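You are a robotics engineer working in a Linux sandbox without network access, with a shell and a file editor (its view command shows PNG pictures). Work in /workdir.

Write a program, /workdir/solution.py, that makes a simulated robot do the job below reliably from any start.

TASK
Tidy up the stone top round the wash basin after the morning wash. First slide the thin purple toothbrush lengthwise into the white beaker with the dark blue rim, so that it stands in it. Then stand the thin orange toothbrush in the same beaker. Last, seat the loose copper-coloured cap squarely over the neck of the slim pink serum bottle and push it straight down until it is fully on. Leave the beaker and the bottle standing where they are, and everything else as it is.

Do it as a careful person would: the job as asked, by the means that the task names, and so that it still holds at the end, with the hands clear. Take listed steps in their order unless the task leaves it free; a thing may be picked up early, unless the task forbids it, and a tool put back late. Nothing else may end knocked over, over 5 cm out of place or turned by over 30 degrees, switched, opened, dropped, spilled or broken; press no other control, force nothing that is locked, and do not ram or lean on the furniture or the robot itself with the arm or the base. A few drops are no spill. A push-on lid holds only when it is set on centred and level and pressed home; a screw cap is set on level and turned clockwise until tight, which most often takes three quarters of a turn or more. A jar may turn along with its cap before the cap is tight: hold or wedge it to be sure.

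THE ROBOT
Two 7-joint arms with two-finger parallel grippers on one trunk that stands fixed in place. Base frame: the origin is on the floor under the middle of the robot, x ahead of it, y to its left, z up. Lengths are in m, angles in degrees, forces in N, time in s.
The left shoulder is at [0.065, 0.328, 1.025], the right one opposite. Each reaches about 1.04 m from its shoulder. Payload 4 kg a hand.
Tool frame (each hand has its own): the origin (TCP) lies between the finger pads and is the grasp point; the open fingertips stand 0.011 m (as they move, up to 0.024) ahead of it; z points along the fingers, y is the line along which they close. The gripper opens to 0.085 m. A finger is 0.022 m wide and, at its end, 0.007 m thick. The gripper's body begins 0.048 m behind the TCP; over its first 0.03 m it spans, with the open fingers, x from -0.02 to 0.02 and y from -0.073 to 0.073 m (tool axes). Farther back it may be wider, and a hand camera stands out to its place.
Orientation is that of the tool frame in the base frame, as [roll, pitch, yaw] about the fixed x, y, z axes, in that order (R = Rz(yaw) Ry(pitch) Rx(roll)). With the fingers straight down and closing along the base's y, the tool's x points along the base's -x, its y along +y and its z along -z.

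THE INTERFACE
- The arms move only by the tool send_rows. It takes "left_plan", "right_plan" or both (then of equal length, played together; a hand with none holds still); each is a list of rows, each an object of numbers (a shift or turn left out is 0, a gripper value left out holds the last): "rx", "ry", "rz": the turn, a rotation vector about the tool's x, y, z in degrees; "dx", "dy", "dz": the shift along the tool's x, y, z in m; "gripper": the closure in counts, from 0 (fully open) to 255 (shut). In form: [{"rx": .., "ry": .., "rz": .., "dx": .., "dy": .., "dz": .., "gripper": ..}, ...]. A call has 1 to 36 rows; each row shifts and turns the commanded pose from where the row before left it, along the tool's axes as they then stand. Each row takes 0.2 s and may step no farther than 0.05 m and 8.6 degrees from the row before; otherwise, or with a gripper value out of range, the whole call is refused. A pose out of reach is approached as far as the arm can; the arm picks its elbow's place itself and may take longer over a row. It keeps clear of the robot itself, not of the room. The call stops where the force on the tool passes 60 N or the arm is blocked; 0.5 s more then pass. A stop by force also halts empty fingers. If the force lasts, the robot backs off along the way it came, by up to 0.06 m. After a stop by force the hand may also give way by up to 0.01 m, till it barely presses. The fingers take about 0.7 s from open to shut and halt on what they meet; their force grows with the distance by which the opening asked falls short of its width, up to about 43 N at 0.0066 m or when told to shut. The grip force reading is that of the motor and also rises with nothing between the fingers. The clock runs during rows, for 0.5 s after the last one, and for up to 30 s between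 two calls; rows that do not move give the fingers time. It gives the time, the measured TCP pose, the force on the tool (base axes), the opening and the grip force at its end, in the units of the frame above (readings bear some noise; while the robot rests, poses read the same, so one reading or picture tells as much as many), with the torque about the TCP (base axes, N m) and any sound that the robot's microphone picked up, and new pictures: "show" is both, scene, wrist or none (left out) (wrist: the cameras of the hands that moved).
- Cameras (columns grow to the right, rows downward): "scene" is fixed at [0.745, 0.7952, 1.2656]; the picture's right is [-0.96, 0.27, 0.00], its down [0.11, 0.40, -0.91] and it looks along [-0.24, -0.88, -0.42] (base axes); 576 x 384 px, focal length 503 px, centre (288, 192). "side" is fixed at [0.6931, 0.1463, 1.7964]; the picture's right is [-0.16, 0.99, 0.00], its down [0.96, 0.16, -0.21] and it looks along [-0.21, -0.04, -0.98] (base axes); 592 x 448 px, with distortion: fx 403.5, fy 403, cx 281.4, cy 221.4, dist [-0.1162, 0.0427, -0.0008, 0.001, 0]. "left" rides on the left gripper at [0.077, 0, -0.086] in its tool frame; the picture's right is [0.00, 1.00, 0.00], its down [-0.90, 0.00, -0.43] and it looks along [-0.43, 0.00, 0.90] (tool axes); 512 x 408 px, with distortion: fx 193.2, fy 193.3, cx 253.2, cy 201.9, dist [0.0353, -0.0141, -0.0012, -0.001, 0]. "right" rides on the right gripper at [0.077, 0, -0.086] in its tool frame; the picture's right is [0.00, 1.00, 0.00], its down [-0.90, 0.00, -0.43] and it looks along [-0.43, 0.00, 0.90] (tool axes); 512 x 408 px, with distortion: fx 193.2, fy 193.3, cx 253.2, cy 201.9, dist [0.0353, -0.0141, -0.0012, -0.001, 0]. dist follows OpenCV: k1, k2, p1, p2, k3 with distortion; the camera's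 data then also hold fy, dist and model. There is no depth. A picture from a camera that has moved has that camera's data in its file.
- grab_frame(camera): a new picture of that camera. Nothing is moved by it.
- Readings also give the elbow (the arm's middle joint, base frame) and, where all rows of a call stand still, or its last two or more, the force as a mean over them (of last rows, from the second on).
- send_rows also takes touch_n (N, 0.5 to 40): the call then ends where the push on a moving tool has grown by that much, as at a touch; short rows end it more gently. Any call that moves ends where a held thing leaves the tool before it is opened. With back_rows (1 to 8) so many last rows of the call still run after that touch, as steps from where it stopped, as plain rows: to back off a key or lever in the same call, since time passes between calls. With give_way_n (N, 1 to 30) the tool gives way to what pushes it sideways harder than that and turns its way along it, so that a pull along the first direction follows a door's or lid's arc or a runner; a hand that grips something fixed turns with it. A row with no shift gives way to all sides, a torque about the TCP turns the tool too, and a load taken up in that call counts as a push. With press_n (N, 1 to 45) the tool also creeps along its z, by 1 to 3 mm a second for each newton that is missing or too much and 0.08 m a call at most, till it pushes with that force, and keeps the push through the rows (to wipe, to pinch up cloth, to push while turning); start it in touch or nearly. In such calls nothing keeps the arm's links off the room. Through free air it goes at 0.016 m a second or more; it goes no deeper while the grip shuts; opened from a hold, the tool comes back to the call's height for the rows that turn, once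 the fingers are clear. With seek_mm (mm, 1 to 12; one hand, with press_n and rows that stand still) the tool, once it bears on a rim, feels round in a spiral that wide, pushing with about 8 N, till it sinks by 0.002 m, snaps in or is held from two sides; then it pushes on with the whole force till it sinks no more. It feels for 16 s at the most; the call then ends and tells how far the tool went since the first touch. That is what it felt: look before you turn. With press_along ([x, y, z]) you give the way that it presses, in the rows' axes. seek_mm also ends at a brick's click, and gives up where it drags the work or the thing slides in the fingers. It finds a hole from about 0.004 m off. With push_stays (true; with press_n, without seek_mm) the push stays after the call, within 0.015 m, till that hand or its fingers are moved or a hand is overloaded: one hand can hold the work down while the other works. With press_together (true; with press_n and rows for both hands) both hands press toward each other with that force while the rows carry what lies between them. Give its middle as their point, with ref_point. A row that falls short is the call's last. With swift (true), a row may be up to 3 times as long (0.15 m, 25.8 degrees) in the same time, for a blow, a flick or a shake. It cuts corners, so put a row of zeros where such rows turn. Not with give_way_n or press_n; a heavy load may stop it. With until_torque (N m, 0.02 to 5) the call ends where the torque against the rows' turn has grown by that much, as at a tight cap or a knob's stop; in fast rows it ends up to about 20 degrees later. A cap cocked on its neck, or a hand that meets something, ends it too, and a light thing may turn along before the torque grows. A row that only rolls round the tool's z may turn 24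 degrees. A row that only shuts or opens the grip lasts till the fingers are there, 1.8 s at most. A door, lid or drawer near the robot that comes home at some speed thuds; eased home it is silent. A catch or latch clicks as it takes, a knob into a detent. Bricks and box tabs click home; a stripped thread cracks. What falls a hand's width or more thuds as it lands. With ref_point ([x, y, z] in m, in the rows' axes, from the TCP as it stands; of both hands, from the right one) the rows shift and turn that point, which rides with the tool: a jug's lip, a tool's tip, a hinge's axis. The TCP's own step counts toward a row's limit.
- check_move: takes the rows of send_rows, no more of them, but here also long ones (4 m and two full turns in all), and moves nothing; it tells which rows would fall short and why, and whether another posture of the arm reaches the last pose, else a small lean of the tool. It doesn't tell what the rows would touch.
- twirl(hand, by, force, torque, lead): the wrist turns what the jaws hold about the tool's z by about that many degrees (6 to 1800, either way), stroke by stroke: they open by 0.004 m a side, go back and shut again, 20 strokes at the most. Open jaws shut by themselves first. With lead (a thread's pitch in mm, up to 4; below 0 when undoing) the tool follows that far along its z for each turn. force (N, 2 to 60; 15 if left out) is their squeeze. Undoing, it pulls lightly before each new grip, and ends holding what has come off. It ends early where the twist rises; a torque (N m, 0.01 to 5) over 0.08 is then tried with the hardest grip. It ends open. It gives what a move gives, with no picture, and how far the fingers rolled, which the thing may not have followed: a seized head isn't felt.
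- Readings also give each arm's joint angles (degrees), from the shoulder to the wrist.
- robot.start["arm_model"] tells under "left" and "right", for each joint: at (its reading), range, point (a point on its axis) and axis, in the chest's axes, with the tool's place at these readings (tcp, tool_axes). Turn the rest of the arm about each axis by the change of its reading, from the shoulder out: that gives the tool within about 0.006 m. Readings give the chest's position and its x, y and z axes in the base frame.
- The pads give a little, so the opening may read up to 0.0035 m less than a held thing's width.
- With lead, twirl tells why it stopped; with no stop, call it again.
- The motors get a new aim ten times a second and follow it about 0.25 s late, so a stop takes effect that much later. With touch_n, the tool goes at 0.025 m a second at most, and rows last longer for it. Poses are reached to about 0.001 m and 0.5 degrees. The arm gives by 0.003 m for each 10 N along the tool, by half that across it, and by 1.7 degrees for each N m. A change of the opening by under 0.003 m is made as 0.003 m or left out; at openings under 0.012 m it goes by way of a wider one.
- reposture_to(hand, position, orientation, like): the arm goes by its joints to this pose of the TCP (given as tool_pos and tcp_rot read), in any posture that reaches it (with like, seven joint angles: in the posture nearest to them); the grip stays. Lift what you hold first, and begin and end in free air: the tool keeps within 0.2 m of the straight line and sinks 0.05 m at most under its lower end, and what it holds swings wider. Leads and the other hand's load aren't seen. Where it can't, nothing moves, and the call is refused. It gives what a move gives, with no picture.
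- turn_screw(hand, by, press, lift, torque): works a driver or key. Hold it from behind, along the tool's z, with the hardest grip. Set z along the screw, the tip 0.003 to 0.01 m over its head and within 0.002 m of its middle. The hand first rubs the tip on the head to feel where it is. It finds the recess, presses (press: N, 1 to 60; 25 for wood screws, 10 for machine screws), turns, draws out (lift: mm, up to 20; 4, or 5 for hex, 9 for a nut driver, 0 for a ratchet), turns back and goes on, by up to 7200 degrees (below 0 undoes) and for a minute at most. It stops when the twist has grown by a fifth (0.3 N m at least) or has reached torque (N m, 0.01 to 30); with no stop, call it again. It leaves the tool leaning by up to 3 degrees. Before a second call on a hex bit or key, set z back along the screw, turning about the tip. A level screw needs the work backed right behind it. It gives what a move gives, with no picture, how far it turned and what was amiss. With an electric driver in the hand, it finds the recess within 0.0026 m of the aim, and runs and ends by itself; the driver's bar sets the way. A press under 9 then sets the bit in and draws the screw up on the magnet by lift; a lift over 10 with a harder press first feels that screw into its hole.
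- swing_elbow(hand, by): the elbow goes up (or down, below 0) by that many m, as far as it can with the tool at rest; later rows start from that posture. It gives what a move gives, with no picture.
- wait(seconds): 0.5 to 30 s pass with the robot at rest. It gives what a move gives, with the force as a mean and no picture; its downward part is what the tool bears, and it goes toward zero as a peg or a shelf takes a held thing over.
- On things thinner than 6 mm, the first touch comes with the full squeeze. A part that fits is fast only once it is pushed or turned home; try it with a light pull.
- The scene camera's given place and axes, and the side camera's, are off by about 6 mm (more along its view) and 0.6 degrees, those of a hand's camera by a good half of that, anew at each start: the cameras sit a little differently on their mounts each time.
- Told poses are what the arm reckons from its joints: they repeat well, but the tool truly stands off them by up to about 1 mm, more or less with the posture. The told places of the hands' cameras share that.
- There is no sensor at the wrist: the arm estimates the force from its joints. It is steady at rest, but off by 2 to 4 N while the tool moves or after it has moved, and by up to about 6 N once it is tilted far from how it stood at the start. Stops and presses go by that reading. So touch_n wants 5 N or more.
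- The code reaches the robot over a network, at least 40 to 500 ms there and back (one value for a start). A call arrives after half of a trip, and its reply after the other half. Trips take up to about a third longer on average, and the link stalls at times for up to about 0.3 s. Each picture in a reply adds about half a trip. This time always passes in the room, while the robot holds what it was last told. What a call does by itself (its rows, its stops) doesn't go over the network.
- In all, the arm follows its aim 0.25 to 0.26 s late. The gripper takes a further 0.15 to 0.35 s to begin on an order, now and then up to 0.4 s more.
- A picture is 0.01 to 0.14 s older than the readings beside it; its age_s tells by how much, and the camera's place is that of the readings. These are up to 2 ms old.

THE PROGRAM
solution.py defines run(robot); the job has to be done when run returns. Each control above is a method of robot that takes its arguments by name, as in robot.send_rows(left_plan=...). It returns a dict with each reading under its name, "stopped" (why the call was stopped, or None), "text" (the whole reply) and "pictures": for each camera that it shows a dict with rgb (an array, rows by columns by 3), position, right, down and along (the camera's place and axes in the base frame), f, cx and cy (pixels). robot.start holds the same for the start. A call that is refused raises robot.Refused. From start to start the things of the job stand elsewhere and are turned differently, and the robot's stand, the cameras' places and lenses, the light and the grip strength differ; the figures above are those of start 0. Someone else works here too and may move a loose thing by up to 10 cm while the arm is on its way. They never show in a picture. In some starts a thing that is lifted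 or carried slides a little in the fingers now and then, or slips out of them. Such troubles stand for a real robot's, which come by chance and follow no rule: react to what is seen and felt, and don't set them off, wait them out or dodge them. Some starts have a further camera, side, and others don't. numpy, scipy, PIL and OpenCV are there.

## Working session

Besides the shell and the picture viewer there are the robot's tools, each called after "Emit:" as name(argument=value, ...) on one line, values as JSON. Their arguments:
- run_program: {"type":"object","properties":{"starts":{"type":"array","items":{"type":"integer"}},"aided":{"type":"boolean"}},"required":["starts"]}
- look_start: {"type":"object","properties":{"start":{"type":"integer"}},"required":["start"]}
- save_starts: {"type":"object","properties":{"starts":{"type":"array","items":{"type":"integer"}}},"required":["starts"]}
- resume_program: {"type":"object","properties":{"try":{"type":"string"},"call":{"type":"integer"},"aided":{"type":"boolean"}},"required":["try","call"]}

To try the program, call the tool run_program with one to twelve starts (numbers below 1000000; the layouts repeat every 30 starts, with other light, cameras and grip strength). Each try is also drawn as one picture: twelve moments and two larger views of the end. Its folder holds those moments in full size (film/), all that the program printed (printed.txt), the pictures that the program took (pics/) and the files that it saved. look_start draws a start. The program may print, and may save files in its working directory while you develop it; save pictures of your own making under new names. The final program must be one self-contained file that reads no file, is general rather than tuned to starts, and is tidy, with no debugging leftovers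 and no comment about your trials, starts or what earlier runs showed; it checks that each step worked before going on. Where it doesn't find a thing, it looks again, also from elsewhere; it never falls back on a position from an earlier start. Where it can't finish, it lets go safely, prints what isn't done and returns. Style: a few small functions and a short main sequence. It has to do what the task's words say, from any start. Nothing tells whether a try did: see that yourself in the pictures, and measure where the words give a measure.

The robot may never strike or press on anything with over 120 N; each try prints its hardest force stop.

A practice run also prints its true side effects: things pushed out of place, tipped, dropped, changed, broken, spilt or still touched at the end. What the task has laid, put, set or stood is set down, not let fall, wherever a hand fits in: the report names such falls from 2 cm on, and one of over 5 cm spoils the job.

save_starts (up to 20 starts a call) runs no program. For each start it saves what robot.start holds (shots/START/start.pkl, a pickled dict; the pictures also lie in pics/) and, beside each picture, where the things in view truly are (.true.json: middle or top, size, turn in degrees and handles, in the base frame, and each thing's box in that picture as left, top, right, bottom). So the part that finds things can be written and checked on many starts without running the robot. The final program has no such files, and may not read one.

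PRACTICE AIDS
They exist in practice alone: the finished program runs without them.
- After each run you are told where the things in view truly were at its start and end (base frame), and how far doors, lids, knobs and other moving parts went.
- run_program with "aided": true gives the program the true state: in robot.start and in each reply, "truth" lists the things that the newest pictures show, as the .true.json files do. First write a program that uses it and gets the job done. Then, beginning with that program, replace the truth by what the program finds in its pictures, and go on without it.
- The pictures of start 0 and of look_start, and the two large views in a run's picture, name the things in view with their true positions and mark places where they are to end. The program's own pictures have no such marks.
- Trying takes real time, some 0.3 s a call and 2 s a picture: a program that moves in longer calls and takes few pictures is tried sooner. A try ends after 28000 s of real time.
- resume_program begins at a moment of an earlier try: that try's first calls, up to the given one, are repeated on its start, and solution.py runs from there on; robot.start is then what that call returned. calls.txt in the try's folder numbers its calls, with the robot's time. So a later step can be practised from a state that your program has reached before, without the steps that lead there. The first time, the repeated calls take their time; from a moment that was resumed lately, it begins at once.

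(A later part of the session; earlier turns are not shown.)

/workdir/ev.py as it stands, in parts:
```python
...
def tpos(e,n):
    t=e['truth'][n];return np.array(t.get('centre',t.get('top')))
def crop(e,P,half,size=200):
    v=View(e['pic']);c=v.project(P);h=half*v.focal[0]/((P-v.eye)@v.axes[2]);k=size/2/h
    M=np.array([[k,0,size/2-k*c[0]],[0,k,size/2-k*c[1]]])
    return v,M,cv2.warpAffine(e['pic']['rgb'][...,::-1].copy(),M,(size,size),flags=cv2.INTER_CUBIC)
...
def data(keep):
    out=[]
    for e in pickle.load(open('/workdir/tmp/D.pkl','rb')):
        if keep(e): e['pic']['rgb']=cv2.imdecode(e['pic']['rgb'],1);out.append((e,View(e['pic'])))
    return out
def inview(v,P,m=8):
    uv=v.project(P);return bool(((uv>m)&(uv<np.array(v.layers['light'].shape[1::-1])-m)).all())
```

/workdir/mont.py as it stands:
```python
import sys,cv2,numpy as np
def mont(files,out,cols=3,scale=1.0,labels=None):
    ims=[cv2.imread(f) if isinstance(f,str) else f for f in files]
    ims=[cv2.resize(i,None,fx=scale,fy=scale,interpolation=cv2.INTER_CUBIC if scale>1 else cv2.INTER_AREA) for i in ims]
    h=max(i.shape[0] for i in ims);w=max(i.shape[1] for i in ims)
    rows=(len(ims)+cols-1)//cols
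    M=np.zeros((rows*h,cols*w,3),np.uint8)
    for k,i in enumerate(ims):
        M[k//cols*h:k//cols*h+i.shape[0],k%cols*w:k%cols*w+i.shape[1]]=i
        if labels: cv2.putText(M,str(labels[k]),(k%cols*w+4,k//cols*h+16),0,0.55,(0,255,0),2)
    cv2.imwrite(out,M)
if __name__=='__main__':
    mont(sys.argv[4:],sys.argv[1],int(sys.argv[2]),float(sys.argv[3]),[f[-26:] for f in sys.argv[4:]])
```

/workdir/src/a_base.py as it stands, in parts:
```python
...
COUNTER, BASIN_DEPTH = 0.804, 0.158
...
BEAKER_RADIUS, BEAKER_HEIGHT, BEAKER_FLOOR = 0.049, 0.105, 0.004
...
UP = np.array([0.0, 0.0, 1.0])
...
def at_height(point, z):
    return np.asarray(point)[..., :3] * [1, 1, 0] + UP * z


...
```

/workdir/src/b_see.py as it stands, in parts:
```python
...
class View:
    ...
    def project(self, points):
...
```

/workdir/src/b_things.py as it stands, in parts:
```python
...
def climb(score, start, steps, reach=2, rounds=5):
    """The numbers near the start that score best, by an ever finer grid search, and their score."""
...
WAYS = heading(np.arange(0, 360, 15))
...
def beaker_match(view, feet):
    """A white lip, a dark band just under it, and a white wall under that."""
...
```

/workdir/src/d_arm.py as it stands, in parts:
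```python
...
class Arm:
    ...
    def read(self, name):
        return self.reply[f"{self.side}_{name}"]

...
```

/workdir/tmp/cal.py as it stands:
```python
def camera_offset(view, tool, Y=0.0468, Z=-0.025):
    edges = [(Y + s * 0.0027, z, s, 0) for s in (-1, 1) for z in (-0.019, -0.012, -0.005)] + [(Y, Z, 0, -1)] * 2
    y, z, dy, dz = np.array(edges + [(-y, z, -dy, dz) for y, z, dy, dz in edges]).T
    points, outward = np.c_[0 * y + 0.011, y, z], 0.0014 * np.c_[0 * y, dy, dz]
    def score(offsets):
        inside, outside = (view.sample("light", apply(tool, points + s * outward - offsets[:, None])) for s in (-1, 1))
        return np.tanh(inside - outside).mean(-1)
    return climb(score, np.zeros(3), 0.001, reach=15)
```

```bash
cd /workdir; cat src/e_job.py; cat spy.py spy_run.py
```

```text
# ---------------------------------------------------------------- the steps of the job

def survey(arms, room, thorough):
    """Look over the whole top and find the things; look from more places if one is missing."""
    middle = room.middle()
    ahead = bearing(middle)
    arm = take_turn(arms, min(SIDES, key=lambda side: norm(middle - shoulder(side))))
    views = [] if thorough else [View(shot) for shot in arm.robot.start["pictures"].values()]
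    names = [name for name in (*ROUND, *BRUSHES) if name not in room.standing]
    for count, (aside, turn) in enumerate(((-0.15, 0), (0.15, 0), (0.12, 30), (0, 0), (-0.12, -30)), 1):
        place = at_height(middle - 0.24 * heading(ahead) + aside * heading(ahead + 90), COUNTER + 0.33)
        arm.travel(reachable(arm.side, pointing(place, ahead + turn, 35)))
        views.append(arm.look())
        if count == 2 and not thorough:
            room.map_stone(views)
            if all([locate(name, views, room, room.top) for name in names]):
                return
    views += [picture(arm.robot, camera) for camera in fixed_cameras(arm.robot)]
    missing = [name for name in names if not locate(name, views, room, room.top)]
    if missing:
        raise Setback(f"not found: {', '.join(missing)}")


def look_again(arm, room, name):
    """Find a thing anew near its last place, in a close picture; tell how far it is from there."""
    before = room.things[name]
    if not locate(name, [arm.look()], room, room.around(name)):
        return np.inf
    distance, angle = gap(before, room.things[name])
    return max(distance, angle / 700)


def pick_up(arms, room, name, planner, opening, width):
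    """Take a thing off the counter, following it if it has been moved; give the arm and the plan."""
    for _ in range(6):
        side, grip, rest = planner(name, room)
        arm = take_turn(arms, side)
        arm.grip(opening)
        arm.travel(shifted(room.things[name] @ grip, HOVER))
        moved = look_again(arm, room, name)
        if moved < 0.025:
            tool = room.things[name] @ grip
            arm.move(shifted(tool, 0.5 * HOVER))
            short = arm.feel(tool)
            if look_again(arm, room, name) < 0.012 and short < 0.005:
                break
            arm.move(shifted(arm.pose, HOVER))
            moved = look_again(arm, room, name)
        if moved == np.inf:
            raise Setback("it is no longer in view")
    else:
        raise Setback("the hand does not get down to it")
    if abs(arm.grip(0) - width) > 0.005:
        arm.grip(opening)
        raise Setback("the fingers missed it")
    inside = [[0, 0, CAP_HEIGHT / 2]] if name == "cap" else np.outer(np.linspace(0, BRUSH_LENGTH, 7), [1, 0, 0])
    arm.load = np.c_[apply(np.linalg.inv(grip), inside), np.full(len(inside), width / 2 + 0.013)]
    arm.taken_at = tool
    return arm, grip, rest


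def align_camera(arm, colour, grip):
    """The fingers have centred the brush: what the camera sees beside that is its own offset."""
    view, brush, across = arm.look(), arm.pose @ np.linalg.inv(grip), arm.pose[:3, 1]
    offset, quality = climb(lambda y: brush_match(view, colour, shifted(brush, y * across)), [0], 0.002, reach=5)
    if quality > 0.4:
        arm.camera_offset += offset[0]


def inspect_beaker(arm, room, colours):
    """Find the beaker anew, and note which of these brushes stand in it; look from elsewhere if one is missed."""
    found = False
    for aside in (0, 40, -40):
        view = arm.look_at(room.place("beaker") + BEAKER_HEIGHT * UP, aside)
        if locate("beaker", [view], room, room.around("beaker")):
            found = True
            poses = {colour: find_standing(colour, view, room) for colour in colours}
            room.things.update({colour: brush for colour, brush in poses.items() if brush is not None})
            colours = {colour for colour, brush in poses.items() if brush is None}
            room.standing |= set(poses) - colours
            if not colours:
                break
    if not found:
        raise Setback("the beaker is not where it was")
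    room.standing -= colours


def line_up(arm, room, colour, grip):
    """Hold the brush over the beaker, in line with its way in, allowing for any turn between the pads."""
    for _ in range(4):
        stands, costs = plan_insertion(arm.side, grip[None], room)
        stand = cheapest([(costs[0], stands[0])])[0]
        arm.travel(shifted(stand @ grip, 0.15 * stand[:3, 0]))
        turn = find_turn(colour, picture(arm.robot, "scene"), arm.pose, grip) or 0
        grip = turned_grip(grip, turn)
        if abs(turn) < 4:
            return stand @ grip, stand[:3, 0]
    raise Setback("the brush keeps turning in the fingers")


def stand_brush(arms, room, colour):
    for _ in range(3):
        arm, grip, spot = pick_up(arms, room, colour, plan_brush, BRUSH_OPENING, 2 * HANDLE_RADIUS)
        align_camera(arm, colour, grip)
        arm.move(shifted(arm.pose, HOVER))
        if spot is None:
            break
        arm.set_down(spot @ grip)
        room.things[colour] = spot
    else:
        raise Setback("no hand can take it to the beaker")
    inspect_beaker(arm, room, set(room.standing))
    tool, axis = line_up(arm, room, colour, grip)
    arm.move(shifted(tool, 0.135 * axis), step=0.01)
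    arm.feel(shifted(tool, 0.025 * axis), step=0.005)
    if arm.feel(shifted(tool, -0.012 * axis), step=0.002) > 0.027:
        raise Setback("the brush does not reach the beaker's floor")
    arm.grip(BRUSH_OPENING)
    arm.move(withdrawn(arm.pose), step=0.008)
    inspect_beaker(arm, room, room.standing | {colour})
    if colour not in room.standing:
        raise Setback("the brush does not stand in the beaker")


def sight_neck(arm, room, tilt):
    """With cap and bottle in one picture, work out the tool pose that holds the cap fully on the bottle."""
    for _ in range(3):
        poses, costs = seat_options(arm.side, tilt, room)
        seat = cheapest(zip(costs, poses))[0]
        ahead = np.cross(UP, seat[:3, 1])
        arm.travel(shifted(seat, 0.05 * UP - (0.06 + 0.0003 * abs(tilt - 20)) * ahead))
        view, bottle = arm.look(), room.place("bottle")
        if not locate("bottle", [view], room, room.around("bottle")):
            raise Setback("the bottle is not where it was")
        if norm(room.place("bottle") - bottle) < 0.012:
            top = origin(arm.pose) + (CAP_HEIGHT - CAP_GRIP_HEIGHT) * UP
            held = climb(lambda xy: outline(view, "warm", top + np.c_[xy, 0 * xy[:, 0]], CAP_RADIUS - 0.001, 0, 0.002),
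                         [0, 0], 0.002, reach=5)[0]
            return shifted(seat, room.place("bottle") - bottle - [*held, 0])
    raise Setback("the bottle does not keep still")


def slip_on(arm, seat):
    """Lower the cap over the neck; where it lands on top of it, lift it and try a little to one side."""
    rings = [(0, 0)] + [(radius, angle) for radius, step in ((0.003, 60), (0.006, 30)) for angle in range(0, 360, step)]
    for radius, angle in rings:
        aim = shifted(seat, radius * heading(bearing(seat[:3, 1]) + 90 + angle))
        clear = origin(seat)[2] + BOTTLE_HEIGHT - SHOULDER_HEIGHT + 0.007
        lifted = shifted(arm.pose, UP * excess(clear, origin(arm.pose)[2]))
        arm.move(lifted, shifted(aim, UP * (clear - origin(aim)[2])), step=0.008)
        if arm.feel(shifted(aim, -0.004 * UP), step=0.002) < 0.014:
            return
    raise Setback("the cap does not find the neck")


def push_home(arm):
    """Push straight down, harder each time, till the cap snaps on or the fingers slide; then ease off."""
    start = origin(arm.pose)[2]
    for force in (15, 25, 35, 45):
        arm.press(force)
        if "snap" in arm.heard or origin(arm.pose)[2] < start - 0.008:
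            break
    arm.press(6)


def fit_cap(arms, room, name):
    arm, _, tilt = pick_up(arms, room, name, plan_cap, CAP_OPENING, 2 * CAP_RADIUS)
    del room.things[name]
    arm.move(shifted(arm.pose, HOVER))
    seat = sight_neck(arm, room, tilt)
    arm.heard = ""
    slip_on(arm, seat)
    arm.load, room.things[name] = None, shifted(room.things["bottle"], SHOULDER_HEIGHT * UP)
    push_home(arm)
    arm.grip(CAP_OPENING)
    arm.move(shifted(seat, 0.06 * UP), step=0.01)
    if "snap" not in arm.heard:
        arm.grip(0)
        top = room.place(name) + CAP_HEIGHT * UP
        tips = apply(seat, [[-0.011 * np.sign(tilt), 0, FINGERTIP]])[0]
        arm.travel(shifted(seat, top - tips + 0.02 * UP))
        arm.feel(shifted(seat, top - tips - 0.008 * UP), step=0.002)
        push_home(arm)
        arm.move(shifted(arm.pose, 0.05 * UP), step=0.01)
    view = arm.look_at(room.place(name) + CAP_HEIGHT * UP)
    if not locate(name, [view], room, room.around("bottle", 0.03) + SHOULDER_HEIGHT * UP):
        raise Setback("the cap is not on the bottle")
    if "snap" not in arm.heard:
        raise Setback("the cap did not snap on")


def let_go(arms, room):
    """Put back what a hand still holds."""
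    for arm in arms.values():
        if arm.load is not None:
            arm.look_at(room.place("beaker") + BEAKER_HEIGHT * UP)
            arm.set_down(arm.taken_at)


def persist(arms, room, step, name):
    """Do a step, and after a setback let go, look round and begin it again; tell whether it got done."""
    for attempt in range(6):
        try:
            let_go(arms, room)
            if attempt or not room.things:
                survey(arms, room, thorough=attempt > 0)
            step(arms, room, name)
            return True
        except (Setback, arms["left"].robot.Refused) as trouble:
            print(f"{name}: {trouble}")
    return False


def run(robot):
    room = Room(robot.start["pictures"]["scene"]["position"])
    room.map_stone([View(shot) for shot in robot.start["pictures"].values()])
    arms = {side: Arm(robot, side, room) for side in SIDES}
    to_do = [(stand_brush, "purple"), (stand_brush, "orange"), (fit_cap, "cap")]
    while to_do and persist(arms, room, *to_do[0]):
        to_do.pop(0)
    let_go(arms, room)
    for arm in arms.values():
        arm.park()
    print("Not done: " + ", ".join(name for _, name in to_do) if to_do else "Done.")

import pickle,time
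LOG=[];TR={};TAG=['start'];HELD=[None];OUT=[]
def say(*a): OUT.append(' '.join(map(str,a)))
class Spy:
    """development wrapper: logs calls, pictures and truth"""
    def __init__(s,robot): s.r=robot;s.start=robot.start;s.Refused=robot.Refused;s.last=robot.start;s.n=0;s.note(robot.start,'start',{})
    def note(s,r,name,k):
        if 'left_tool_pos' in r: s.last=r
        for t in r.get('truth') or []:
            n={'white beaker':'beaker','serum bottle':'bottle','serum cap':'cap'}.get(t['name'])
            if t['name']=='toothbrush':
                both=[x for x in r['truth'] if x['name']=='toothbrush']
                n=('purple','orange')[both.index(t)] if len(both)==2 else min(('purple','orange'),key=lambda c:np.linalg.norm(np.array(TR[c]['centre'])-t['centre'])-(0.9 if c==HELD[0] and t['centre'][2]>0.83 and np.linalg.norm(np.array(TR[{'purple':'orange','orange':'purple'}[c]]['centre'])-t['centre'])>0.02 else 0) if c in TR else 9)
            if n:
                if n in TR and n!=HELD[0]:
                    d=np.array(t.get('centre',t.get('top')))-TR[n].get('centre',TR[n].get('top'))
                    if np.linalg.norm(d)>0.003: say('CHANGE',n,np.round(d,3),'yaw',TR[n].get('yaw'),t.get('yaw'),'tilt',t.get('tilt'),'t',TR[n]['t'],s.last['t'],TAG[0])
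                TR[n]=dict(t,t=s.last['t'])
        for cam,p in (r.get('pictures') or {}).items():
            q=dict(p);q['rgb']=cv2.imencode('.png',p['rgb'])[1]
            LOG.append(dict(cam=cam,pic=q,tag=TAG[0],truth=dict(TR),t=s.last['t'],read={a:b for a,b in s.last.items() if a.endswith(('_pos','_rot','opening'))}))
        if name not in('start','grab_frame'):
            h=k.get('hand') or ('left' if 'left_plan' in k else 'right')
            say(f"  #{s.n} {r['t']:.1f} {name[:5]} {h[0]} {r[h+'_tool_pos']} F{r[h+'_contact_force']} op{r[h+'_opening']} q{[int(x) for x in r[h+'_joint angles']]}",(r['stopped'] or '')[:110],r.get('heard') or '')
    def __getattr__(s,name):
        def f(**k):
            s.n+=1;r=getattr(s.r,name)(**k);s.note(r,name,k);return r
        return f
def dump():
    pickle.dump(LOG,open('log.pkl','wb'));open('trace.txt','w').write('\n'.join(OUT)+'\n')

def _wrap(name,show=None):
    f=globals()[name]
    def g(*a,**k):
        old=TAG[0];TAG[0]=name+':'+next((x for x in a if isinstance(x,str)),'')
        try: r=f(*a,**k)
        except Setback as e: say('SETBACK',name,e);raise
        finally: TAG[0]=old
        if show: show(r,*a)
        return r
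    globals()[name]=g
def _tp(n): t=TR[n];return np.array(t.get('centre',t.get('top')))
def _loc(r,name,views,room,places):
    say('LOCATE',name,len(views),r,np.round(room.place(name),3) if r else '',np.round((room.place(name)-_tp(name))[:2]*1000,1) if r and name in TR else '')
def _pick(r,arms,room,name,*a): HELD[0]=name;say('PICKED',name,r[0].side,'relay' if isinstance(r[2],np.ndarray) else r[2])
for n in('survey','look_again','inspect_beaker','line_up','slip_on','push_home','stand_brush','fit_cap'): _wrap(n)
_wrap('locate',_loc);_wrap('pick_up',_pick)
_wrap('align_camera',lambda r,arm,*a:say('OFFSET',round(arm.camera_offset*1000,1)))
_wrap('find_turn',lambda r,c,v,tool,grip:say('TURN',r,'tail-true',np.round((np.array(TR[c]['centre'])-along_brush(tool@np.linalg.inv(turned_grip(grip,r or 0)),[0.09])[0])*1000,1) if c in TR else ''))
_wrap('find_standing',lambda r,c,v,room:say('STANDING',c,r is not None and (np.round(origin(r)-room.place('beaker'),3),np.round(r[:3,0],2)),TR.get(c,{}).get('yaw'),TR.get(c,{}).get('foot_top_z')))
_wrap('sight_neck',lambda r,arm,room,tilt:say('SIGHT err',np.round((origin(r)+_tp('cap')-origin(arm.pose)-_tp('bottle'))[:2]*1000,1) if 'cap' in TR else '','tilt',tilt,TR.get('cap',{}).get('tilt')))
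_cheap=cheapest
def cheapest(o):
    o=list(o);b=min(o,key=lambda x:x[0]);say('COST',round(float(b[0]),1),b[1] if isinstance(b[1],str) else '');return _cheap(o)
_run=run
def run(robot):
    try: _run(Spy(robot))
    finally: dump()
```

```bash
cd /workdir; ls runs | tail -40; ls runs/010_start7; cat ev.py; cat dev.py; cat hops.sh
```

```text
007_start4
008_start0
008_start13
008_start16
008_start19
008_start21
008_start23
008_start24
008_start27
008_start3
008_start4
008_start5
008_start9
009_start0
009_start1
010_start10
010_start11
010_start12
010_start13
010_start14
010_start2
010_start4
010_start5
010_start6
010_start7
010_start8
010_start9
011_start15
011_start16
011_start17
011_start18
011_start19
011_start20
011_start21
011_start22
011_start23
011_start24
011_start25
011_start26
012_start0
calls.txt
film
film.png
log.pkl
pics
printed.txt
solution.py
trace.txt
import dev,time,sys,glob,os,pickle
from mont import mont
exec(''.join(open(f).read() for f in sorted(glob.glob('/workdir/src/[a-d]*.py'))))
np.set_printoptions(precision=1,suppress=True,linewidth=200)
def runs(*pats): return [os.path.basename(os.path.dirname(p)) for pat in pats for p in sorted(glob.glob(f'/workdir/runs/{pat}*/log.pkl'))]
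RUNS=runs('009','010','011')
def tpos(e,n):
    t=e['truth'][n];return np.array(t.get('centre',t.get('top')))
def crop(e,P,half,size=200):
    v=View(e['pic']);c=v.project(P);h=half*v.focal[0]/((P-v.eye)@v.axes[2]);k=size/2/h
    M=np.array([[k,0,size/2-k*c[0]],[0,k,size/2-k*c[1]]])
    return v,M,cv2.warpAffine(e['pic']['rgb'][...,::-1].copy(),M,(size,size),flags=cv2.INTER_CUBIC)
def flat(e,P,half,size=200):
    v=View(e['pic']);g=np.linspace(half,-half,size);G=np.stack([*np.meshgrid(g,g,indexing='ij'),np.zeros((size,size))],-1)+P
    uv=np.float32(v.project(G));return cv2.remap(e['pic']['rgb'][...,::-1].copy(),uv[...,0],uv[...,1],cv2.INTER_CUBIC)
def tool(e,c=None):
    c=c or e['cam'];return pose(e['read'][c+'_tool_pos'],'xyz',e['read'][c+'_tcp_rot'])
def views(r,keep):
    L=dev.log(r);off={e['cam']:find_mount(View(e['pic']),tool(e)) for e in L if e['tag']=='start' and e['cam'] in SIDES}
    out=[]
    for e in L:
        if keep(e):
            v=View(e['pic']);v.rgb=e['pic']['rgb']
            if e['cam'] in SIDES: v.eye=apply(tool(e),[off[e['cam']]])[0]
            e['run']=r;out.append((e,v))
    return out
def tbrush(e,c):
    t=e['truth'][c];lo,hi=t['foot_top_z'];p=np.arcsin(np.clip((hi-lo-0.012)/0.177,0,1)) if hi-lo>0.03 else 0
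    ax=heading(t['yaw'])*np.cos(p)+UP*np.sin(p);return brush_pose(np.array(t['centre'])-0.09*ax,ax)
def data(keep):
    out=[]
    for e in pickle.load(open('/workdir/tmp/D.pkl','rb')):
        if keep(e): e['pic']['rgb']=cv2.imdecode(e['pic']['rgb'],1);out.append((e,View(e['pic'])))
    return out
def inview(v,P,m=8):
    uv=v.project(P);return bool(((uv>m)&(uv<np.array(v.layers['light'].shape[1::-1])-m)).all())
import pickle,json,glob,numpy as np,cv2
from mont import mont
def load(s): return pickle.load(open(f'/workdir/shots/{s}/start.pkl','rb'))
def project(pic,P):
    d=np.asarray(P,float)-pic['position']
    z=d@pic['along'];z=np.where(z>0.01,z,np.nan)
    x=d@pic['right']/z;y=d@pic['down']/z
    k1,k2,p1,p2,k3=pic.get('dist',np.zeros(5))
    r=x*x+y*y; r=np.where(r<3.2,r,np.nan)
    g=1+k1*r+k2*r*r+k3*r**3
    u=x*g+2*p1*x*y+p2*(r+2*x*x);v=y*g+p1*(r+2*y*y)+2*p2*x*y
    return np.nan_to_num(np.stack([pic['f']*u+pic['cx'],pic.get('fy',pic['f'])*v+pic['cy']],-1),nan=-1e4)
def ortho(pic,z=0.804,res=0.003,xr=(-0.2,1.4),yr=(-1.1,1.1)):
    X,Y=np.meshgrid(np.arange(xr[1],xr[0],-res),np.arange(yr[1],yr[0],-res),indexing='ij')
    uv=project(pic,np.stack([X,Y,np.full_like(X,z)],-1)).astype(np.float32)
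    im=cv2.remap(pic['rgb'][...,::-1].copy(),uv[...,0],uv[...,1],cv2.INTER_LINEAR)
    for x in np.arange(-0.2,1.41,0.2):
        r=int((xr[1]-x)/res);cv2.line(im,(0,r),(9999,r),(0,160,0),1);cv2.putText(im,f'{x:.1f}',(0,r),0,0.4,(0,255,255))
    for y in np.arange(-1,1.1,0.2):
        c=int((yr[1]-y)/res);cv2.line(im,(c,0),(c,9999),(0,160,0),1);cv2.putText(im,f'{y:.1f}',(c,30),0,0.4,(0,255,255))
    return im
def truth(s):
    """true things of a start: purple/orange (tail, dir), beaker, bottle, cap"""
    T={}
    br={}
    for k in (s%30,s%30+30,s%30+60,s%30+90,s):
        for f in glob.glob(f'/workdir/shots/{k}/pics/*.true.json'):
            for t in json.load(open(f))['things']:
                if t['name']=='toothbrush': br[tuple(np.round(t['centre'],1))+(round(t['yaw']/5),)]=t
                if t['name']=='white beaker': T['beaker']=np.array(t['top'])
                if t['name']=='serum bottle': T['bottle']=np.array(t['centre'])
                if t['name']=='serum cap': T['cap']=np.array(t['centre'])
    pic=load(s%30)['pictures']['side']
    for t in br.values():
        a=np.radians(t['yaw']);u=np.array([np.cos(a),np.sin(a),0]);tail=np.array(t['centre'])-0.09*u;tail[2]=0.8095
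        uv=project(pic,tail+np.outer(np.linspace(0.01,0.14,20),u))
        best={}
        hsv=cv2.cvtColor(pic['rgb'],cv2.COLOR_RGB2HSV_FULL).astype(int)
        pm=((hsv[...,0]>175)&(hsv[...,0]<210)&(hsv[...,1]>80)).astype(np.uint8);om=((hsv[...,0]>8)&(hsv[...,0]<28)&(hsv[...,1]>120)).astype(np.uint8)
        sc=[cv2.remap(cv2.dilate(m,np.ones((15,15))),uv[None,:,0].astype('f'),uv[None,:,1].astype('f'),0).sum() for m in (pm,om)]
        T['purple' if sc[0]>sc[1] else 'orange']=(tail,u)
    extra={13:(0.69,0.19),16:(0.69,0.283),22:(0.69,0.16),26:(0.69,0.25)}
    if 'cap' not in T: T['cap_missing']=True
    return T
def log(run):
    L=pickle.load(open(f'/workdir/runs/{run}/log.pkl','rb'))
    for e in L: e['pic']['rgb']=cv2.imdecode(e['pic']['rgb'],1)
    return L
def show(run,tags,cams=('left','right'),cols=3,scale=1,out='tmp/a.png'):
    L=[e for r in run.split() for e in log(r) if e['tag'] in tags.split() and e['cam'] in cams]
    mont([e['pic']['rgb'][...,::-1].copy() for e in L],out,cols,scale,[e['tag'] for e in L])
#!/bin/sh
for d in "$@"; do python3 - "$d" <<'P'
import sys,re
L=open(sys.argv[1]+'/trace.txt').read().split('\n')
for i,l in enumerate(L):
    if l.startswith('SIGHT'):
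        n=0
        for m in L[i+1:]:
            if 'snap' in m or 'SETBACK' in m: break
            n+=m.startswith('  #')
        b=[x for x in L[:i] if x.startswith('LOCATE bottle')][-1].split('] ')[-1]
        print(sys.argv[1][5:],l[6:],'bottle',b,'calls',n)
P
done
```

```bash
cd /workdir; cat runs/010_start7/printed.txt | tail -20; grep -n -A12 "PICKED orange" runs/010_start7/trace.txt | cut -c1-220 | head -50; ls tmp
```

```text
orange: it slipped out of the fingers
orange: not found: orange
orange: not found: orange
orange: not found: orange
orange: not found: orange
orange: not found: orange
Not done: orange, cap
51:PICKED orange right None
52-OFFSET -2.3
53-  #44 119.6 send_ r [0.528, -0.391, 0.9009] F[-1.2, -2.2, 0.0] op0.0101 q[-1, 35, 23, 89, -28, 68, -44]  
54-  #45 122.3 send_ r [0.6098, -0.1978, 0.9428] F[-3.1, -1.1, 1.6] op0.0 q[11, 31, 11, 87, -29, 54, -24] stopped in row 9 (right hand): the held thing left the tool; the commanded pose is now the measured one 
55-SETBACK inspect_beaker it slipped out of the fingers
56-SETBACK stand_brush it slipped out of the fingers
57-  #46 125.6 send_ r [0.4744, -0.2483, 1.1341] F[-1.2, -1.0, 0.4] op0.0 q[35, -6, 8, 106, 27, 54, -49]  
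58-  #48 130.0 send_ r [0.5328, 0.0463, 1.1338] F[-3.0, -3.4, 2.6] op0.0 q[52, 27, -2, 64, 33, 74, -70]  
59-  #50 132.8 send_ r [0.528, 0.0172, 1.135] F[-1.8, -1.9, 1.6] op0.0 q[35, 15, -10, 83, 23, 51, -36]  
60-  #52 135.6 send_ r [0.5044, -0.1009, 1.1338] F[-1.8, -1.5, 2.5] op0.0 q[40, 9, -3, 90, 32, 63, -66]  
61-  #54 138.6 send_ r [0.4811, -0.2187, 1.134] F[-0.4, -1.2, 2.7] op0.0 q[39, 8, 1, 91, 35, 76, -87]  
62-LOCATE beaker 7 True [0.863 0.208 0.804] [5.5 7. ]
63-LOCATE bottle 7 True [0.87  0.05  0.804] [6.7 5.7]
D.pkl
a.png
a0.png
a1.png
b.png
beaker.txt
bottle.txt
c1.py
c2.py
c3.py
cal.py
cap.txt
e1.py
e10.py
e11.py
e12.py
e2.py
e3.py
e4.py
e5.py
e6.py
e7.py
e8.py
e9.py
fk.py
mk.py
o0.txt
o1.txt
src_v1
src_v2
```

View /workdir/runs/010_start7/film.png

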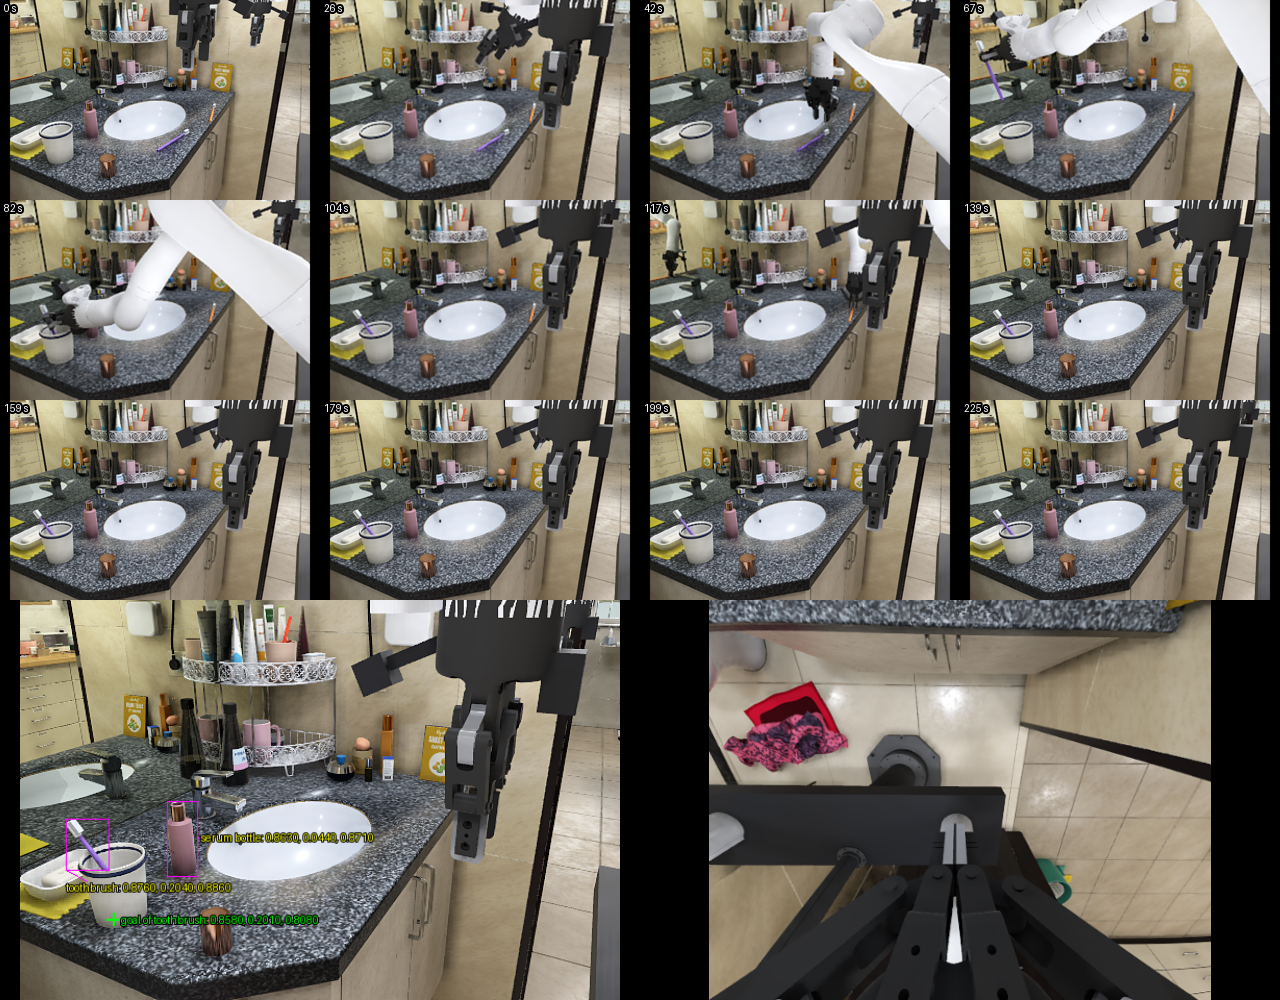

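```bash
cd /workdir; python3 mont.py tmp/a.png 2 1 start0/pics/000_scene.png start0/pics/000_side.png; cat tmp/e10.py tmp/mk.py tmp/e12.py
```

```text
exec(open('/workdir/ev.py').read())
name=sys.argv[1]
H={'beaker':BEAKER_HEIGHT,'bottle':BOTTLE_HEIGHT,'cap':CAP_HEIGHT}[name]
close={'beaker':'inspect','bottle':'sight','cap':'look_again:cap'}[name]
D=data(lambda e:name in e['truth'] and (e['tag'].startswith(close) or (e['tag'].startswith('survey') and e['t']<30) or (e['tag']=='start' and e['cam'] not in SIDES)))
g=np.mgrid[-0.3:0.3:0.008,-0.3:0.3:0.008].reshape(2,-1).T;R={}
for e,v in D:
    f=at_height(tpos(e,name),COUNTER)
    if not inview(v,f+H*UP+ROUND[name][0]*WAYS): continue
    P=f+np.c_[g,0*g[:,0]]+[0.003,0.002,0];d=norm(P-f)
    k=e['cam'] if e['cam'] not in SIDES else e['tag'][:4]
    if k=='look': k+=str(int(tool(e)[2,3]<0.88))
    rad=0.3 if k in('surv','scene','side') else 0.14
    T,q=find_round(name,[v],P[d<rad]);_,qt=find_round(name,[v],P[d<0.012]);_,qf=find_round(name,[v],P[(d>0.04)&(d<rad)])
    err=(origin(T)-f)*1000
    if e['cam'] in SIDES:
        a=unit(np.cross(UP,tool(e)[:3,1]));err=np.array([err@a,err@np.cross(UP,a)])
    R.setdefault(k,[]).append([qt,qf,norm(err),err[0],err[1]])
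    if norm(err)>(25 if k in('scene','side') else 5) and k not in('scene','side','look1'): print(e['run'],k,e['t'],err,round(q,2),round(qt,2),round(qf,2))
for k,x in R.items():
    x=np.array(x);ok=x[:,2]<25;pc=lambda a,p:np.percentile(a,p).round(2).tolist()
    print(k,len(x),'wrong',(~ok).sum(),'true',pc(x[:,0],[0,10,50]),'false',pc(x[:,1],[50,90,100]),'err',x[ok,3:].mean(0),x[ok,3:].std(0))
exec(open('/workdir/ev.py').read())
# cache calibrated views as light-weight dicts
D=[]
for r in RUNS:
    last=None;n=0
    for e,v in views(r,lambda e:e['t']<300 and (e['tag']=='start' or e['tag'].startswith(('survey','look_again','inspect','sight','fit_cap')))):
        if e['tag'].startswith('survey'):
            n+=1
            if n>7: continue
        pic=dict(e['pic'],position=v.eye,rgb=cv2.imencode('.png',e['pic']['rgb'])[1]);D.append(dict(e,pic=pic))
pickle.dump(D,open('/workdir/tmp/D.pkl','wb'));print(len(D))
exec(open('/workdir/ev.py').read())
ims=[];lab=[]
for r in RUNS[int(sys.argv[1])::2]:
    D=data(lambda e:e['run']==r and (e['tag']=='start' or e['tag'].startswith('survey')))
    room=Room({e['cam']:e['pic'] for e,v in D if e['tag']=='start'});room.map_top();m0=room.middle
    S=[(e,v) for e,v in D if e['tag']!='start'][:2];room.views+=[v for e,v in S];room.map_top();t=time.time()
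    out=[]
    for n in(*ROUND,*BRUSHES):
        T,q=find_lying(n,[v for e,v in S],room,room.top) if n in BRUSHES else find_round(n,[v for e,v in S],room.top)
        if T is None or n not in S[1][0]['truth']: out.append((n,None));continue
        room.things[n]=T;out.append((n[:3],round(float(q),2),int(norm((room.place(n)-tpos(S[1][0],n))[:2])*1000)))
    c=room.cells.reshape(-1,3);print(r,(m0[:2]*100).round(),(room.middle[:2]*100).round(),(c[c[:,2]<c[:,2].min()+0.002].mean(0)*1000).round(),out,round(time.time()-t))
    im=np.zeros((190,300,3),np.uint8);im[...,0]=room.stone*120;im[...,2]=(COUNTER-room.cells[...,2])*1600;im[...,1]=(room.open>0)*50
    i=np.int32(room.index(room.top).round());im[i[:,1],i[:,0],1]+=60
    ims.append(im[::-1,::-1].copy());lab.append(r[9:])
mont(ims,f'/workdir/tmp/a{sys.argv[1]}.png',5,1,lab)
```

View /workdir/tmp/a.png

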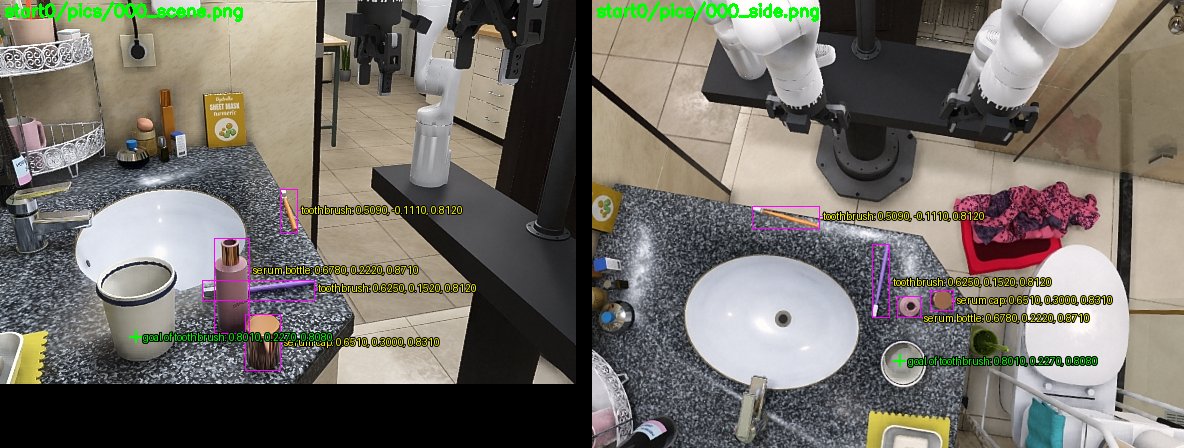

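```bash
cd /workdir; sed -i 's/P=f+np.c_\[g,0\*g\[:,0\]\]+\[0.003,0.002,0\]/P=f+np.c_[g,0*g[:,0]]+[0.003,0.002,0]/' tmp/e10.py; (python3 tmp/e10.py beaker > tmp/beaker.txt 2>&1 &) ; python3 tmp/e10.py cap > tmp/cap.txt 2>&1; sleep 20; cat tmp/beaker.txt tmp/cap.txt
```

```text
010_start2 surv 14.0 [5.1 3.4] 0.39 0.39 0.19
010_start9 surv 14.2 [5.1 1.5] 0.27 0.27 0.23
011_start16 surv 22.9 [5.  0.9] 0.61 0.61 0.22
011_start21 surv 16.1 [5.5 4.5] 0.28 0.28 0.27
011_start24 surv 24.8 [-279.9   13.6] 0.5 0.43 0.5
scene 23 wrong 10 true [0.19, 0.32, 0.44] false [0.39, 0.45, 0.5] err [-1.4  2.5] [ 3.9 13.3]
side 23 wrong 0 true [0.26, 0.68, 0.73] false [0.4, 0.45, 0.48] err [ 1.6 -0.7] [4.5 7.4]
surv 43 wrong 1 true [0.27, 0.44, 0.61] false [0.24, 0.36, 0.5] err [1.4 0.5] [1.9 2. ]
look0 23 wrong 0 true [0.67, 0.73, 0.75] false [0.32, 0.38, 0.45] err [0.4 1. ] [1.3 1.2]
look1 23 wrong 1 true [0.4, 0.6, 0.71] false [0.36, 0.45, 0.53] err [-0.1 -0. ] [0.7 1.1]
```

```bash
cd /workdir; sleep 45; cat tmp/beaker.txt; cat tmp/e7.py | head -30; grep -l find_standing tmp/*.py
```

```text
010_start10 surv 18.7 [ 0.8 -9.3] 0.84 0.84 0.26
010_start10 surv 22.5 [-5.3 -7.5] 0.91 0.91 0.17
010_start2 surv 18.2 [3.  4.1] 0.69 0.69 0.15
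010_start5 surv 17.6 [3.2 4.1] 0.84 0.84 0.22
011_start16 insp 48.7 [64. -7.] 0.11 0.26 0.11
011_start16 insp 84.8 [ 16.3 -80.3] 0.11 0.14 0.11
011_start16 insp 143.0 [73.3 -6.6] 0.13 0.13 0.13
011_start16 insp 178.7 [-68.8 -53.4] 0.1 0.07 0.1
011_start24 surv 13.4 [5.5 2.6] 1.04 1.04 0.23
011_start24 insp 156.0 [-21.6 -25.7] 0.21 0.21 0.2
scene 27 wrong 4 true [-0.08, 0.23, 0.81] false [0.24, 0.32, 0.72] err [-1.1  1.5] [10.1 10.6]
side 27 wrong 2 true [0.07, 0.2, 0.29] false [0.14, 0.17, 0.21] err [ 0.3 -1.2] [4.8 6.4]
surv 36 wrong 0 true [0.59, 0.68, 0.79] false [0.19, 0.23, 0.26] err [0.9 0.1] [2.3 2.6]
insp 102 wrong 5 true [0.07, 0.39, 0.6] false [0.19, 0.24, 0.28] err [0.9 0.6] [1.2 1.3]
exec(open('/workdir/ev.py').read());exec(open('/workdir/tmp/cal.py').read())
O=[];ims=[];t=time.time()
for s in range(40):
    st=dev.load(s)
    for c in SIDES:
        p=st['pictures'][c];v=View(p);T=pose(st[c+'_tool_pos'],'xyz',st[c+'_tcp_rot'])
        o,q=camera_offset(v,T);O.append([*(o*1000),q])
        v.eye=v.eye+T[:3,:3]@o
        y,z=np.meshgrid(np.arange(-0.075,0.075,0.0002),np.arange(0.025,-0.06,-0.0002))
        G=np.stack([0*y+0.011,y,z],-1);uv=np.float32(v.project(apply(T,G)))
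        ims.append(cv2.remap(p['rgb'][...,::-1].copy(),uv[...,0],uv[...,1],cv2.INTER_CUBIC))
O=np.array(O);print(time.time()-t,O.mean(0),O.std(0),O.min(0),O.max(0));print(np.sort(O[:,3])[:10])
cv2.imwrite('/workdir/tmp/a.png',np.uint8(255*(np.mean(ims,0)/255)**0.6))
tmp/e3.py
```

```bash
cd /workdir; cat > tmp/e13.py <<'E'
exec(open('/workdir/ev.py').read())
D=data(lambda e:'beaker' in e['truth'] and e['tag'].startswith('inspect'))
R=[]
for e,v in D:
    f=at_height(tpos(e,'beaker'),COUNTER)
    if not inview(v,f+BEAKER_HEIGHT*UP+BEAKER_RADIUS*WAYS): continue
    p,q=climb(lambda x:beaker_match(v,x),f,[0.002,0.002,0],reach=3)
    R.append((q,e,v,f,p))
R.sort(key=lambda x:x[0]);ims=[];lab=[]
for q,e,v,f,p in R[:20]:
    _,M,im=crop(e,f+BEAKER_HEIGHT*UP,0.085,250)
    for P in v.project(f+BEAKER_HEIGHT*UP+0.045*WAYS): cv2.circle(im,tuple(np.int32(M@[*P,1])),1,(0,255,0),-1)
    ims.append(im);lab.append(f"{e['run'][9:]} {q:.2f}")
mont(ims,'/workdir/tmp/a.png',5,1,lab)
E
python3 tmp/e13.py
```

```text
(no output)
```

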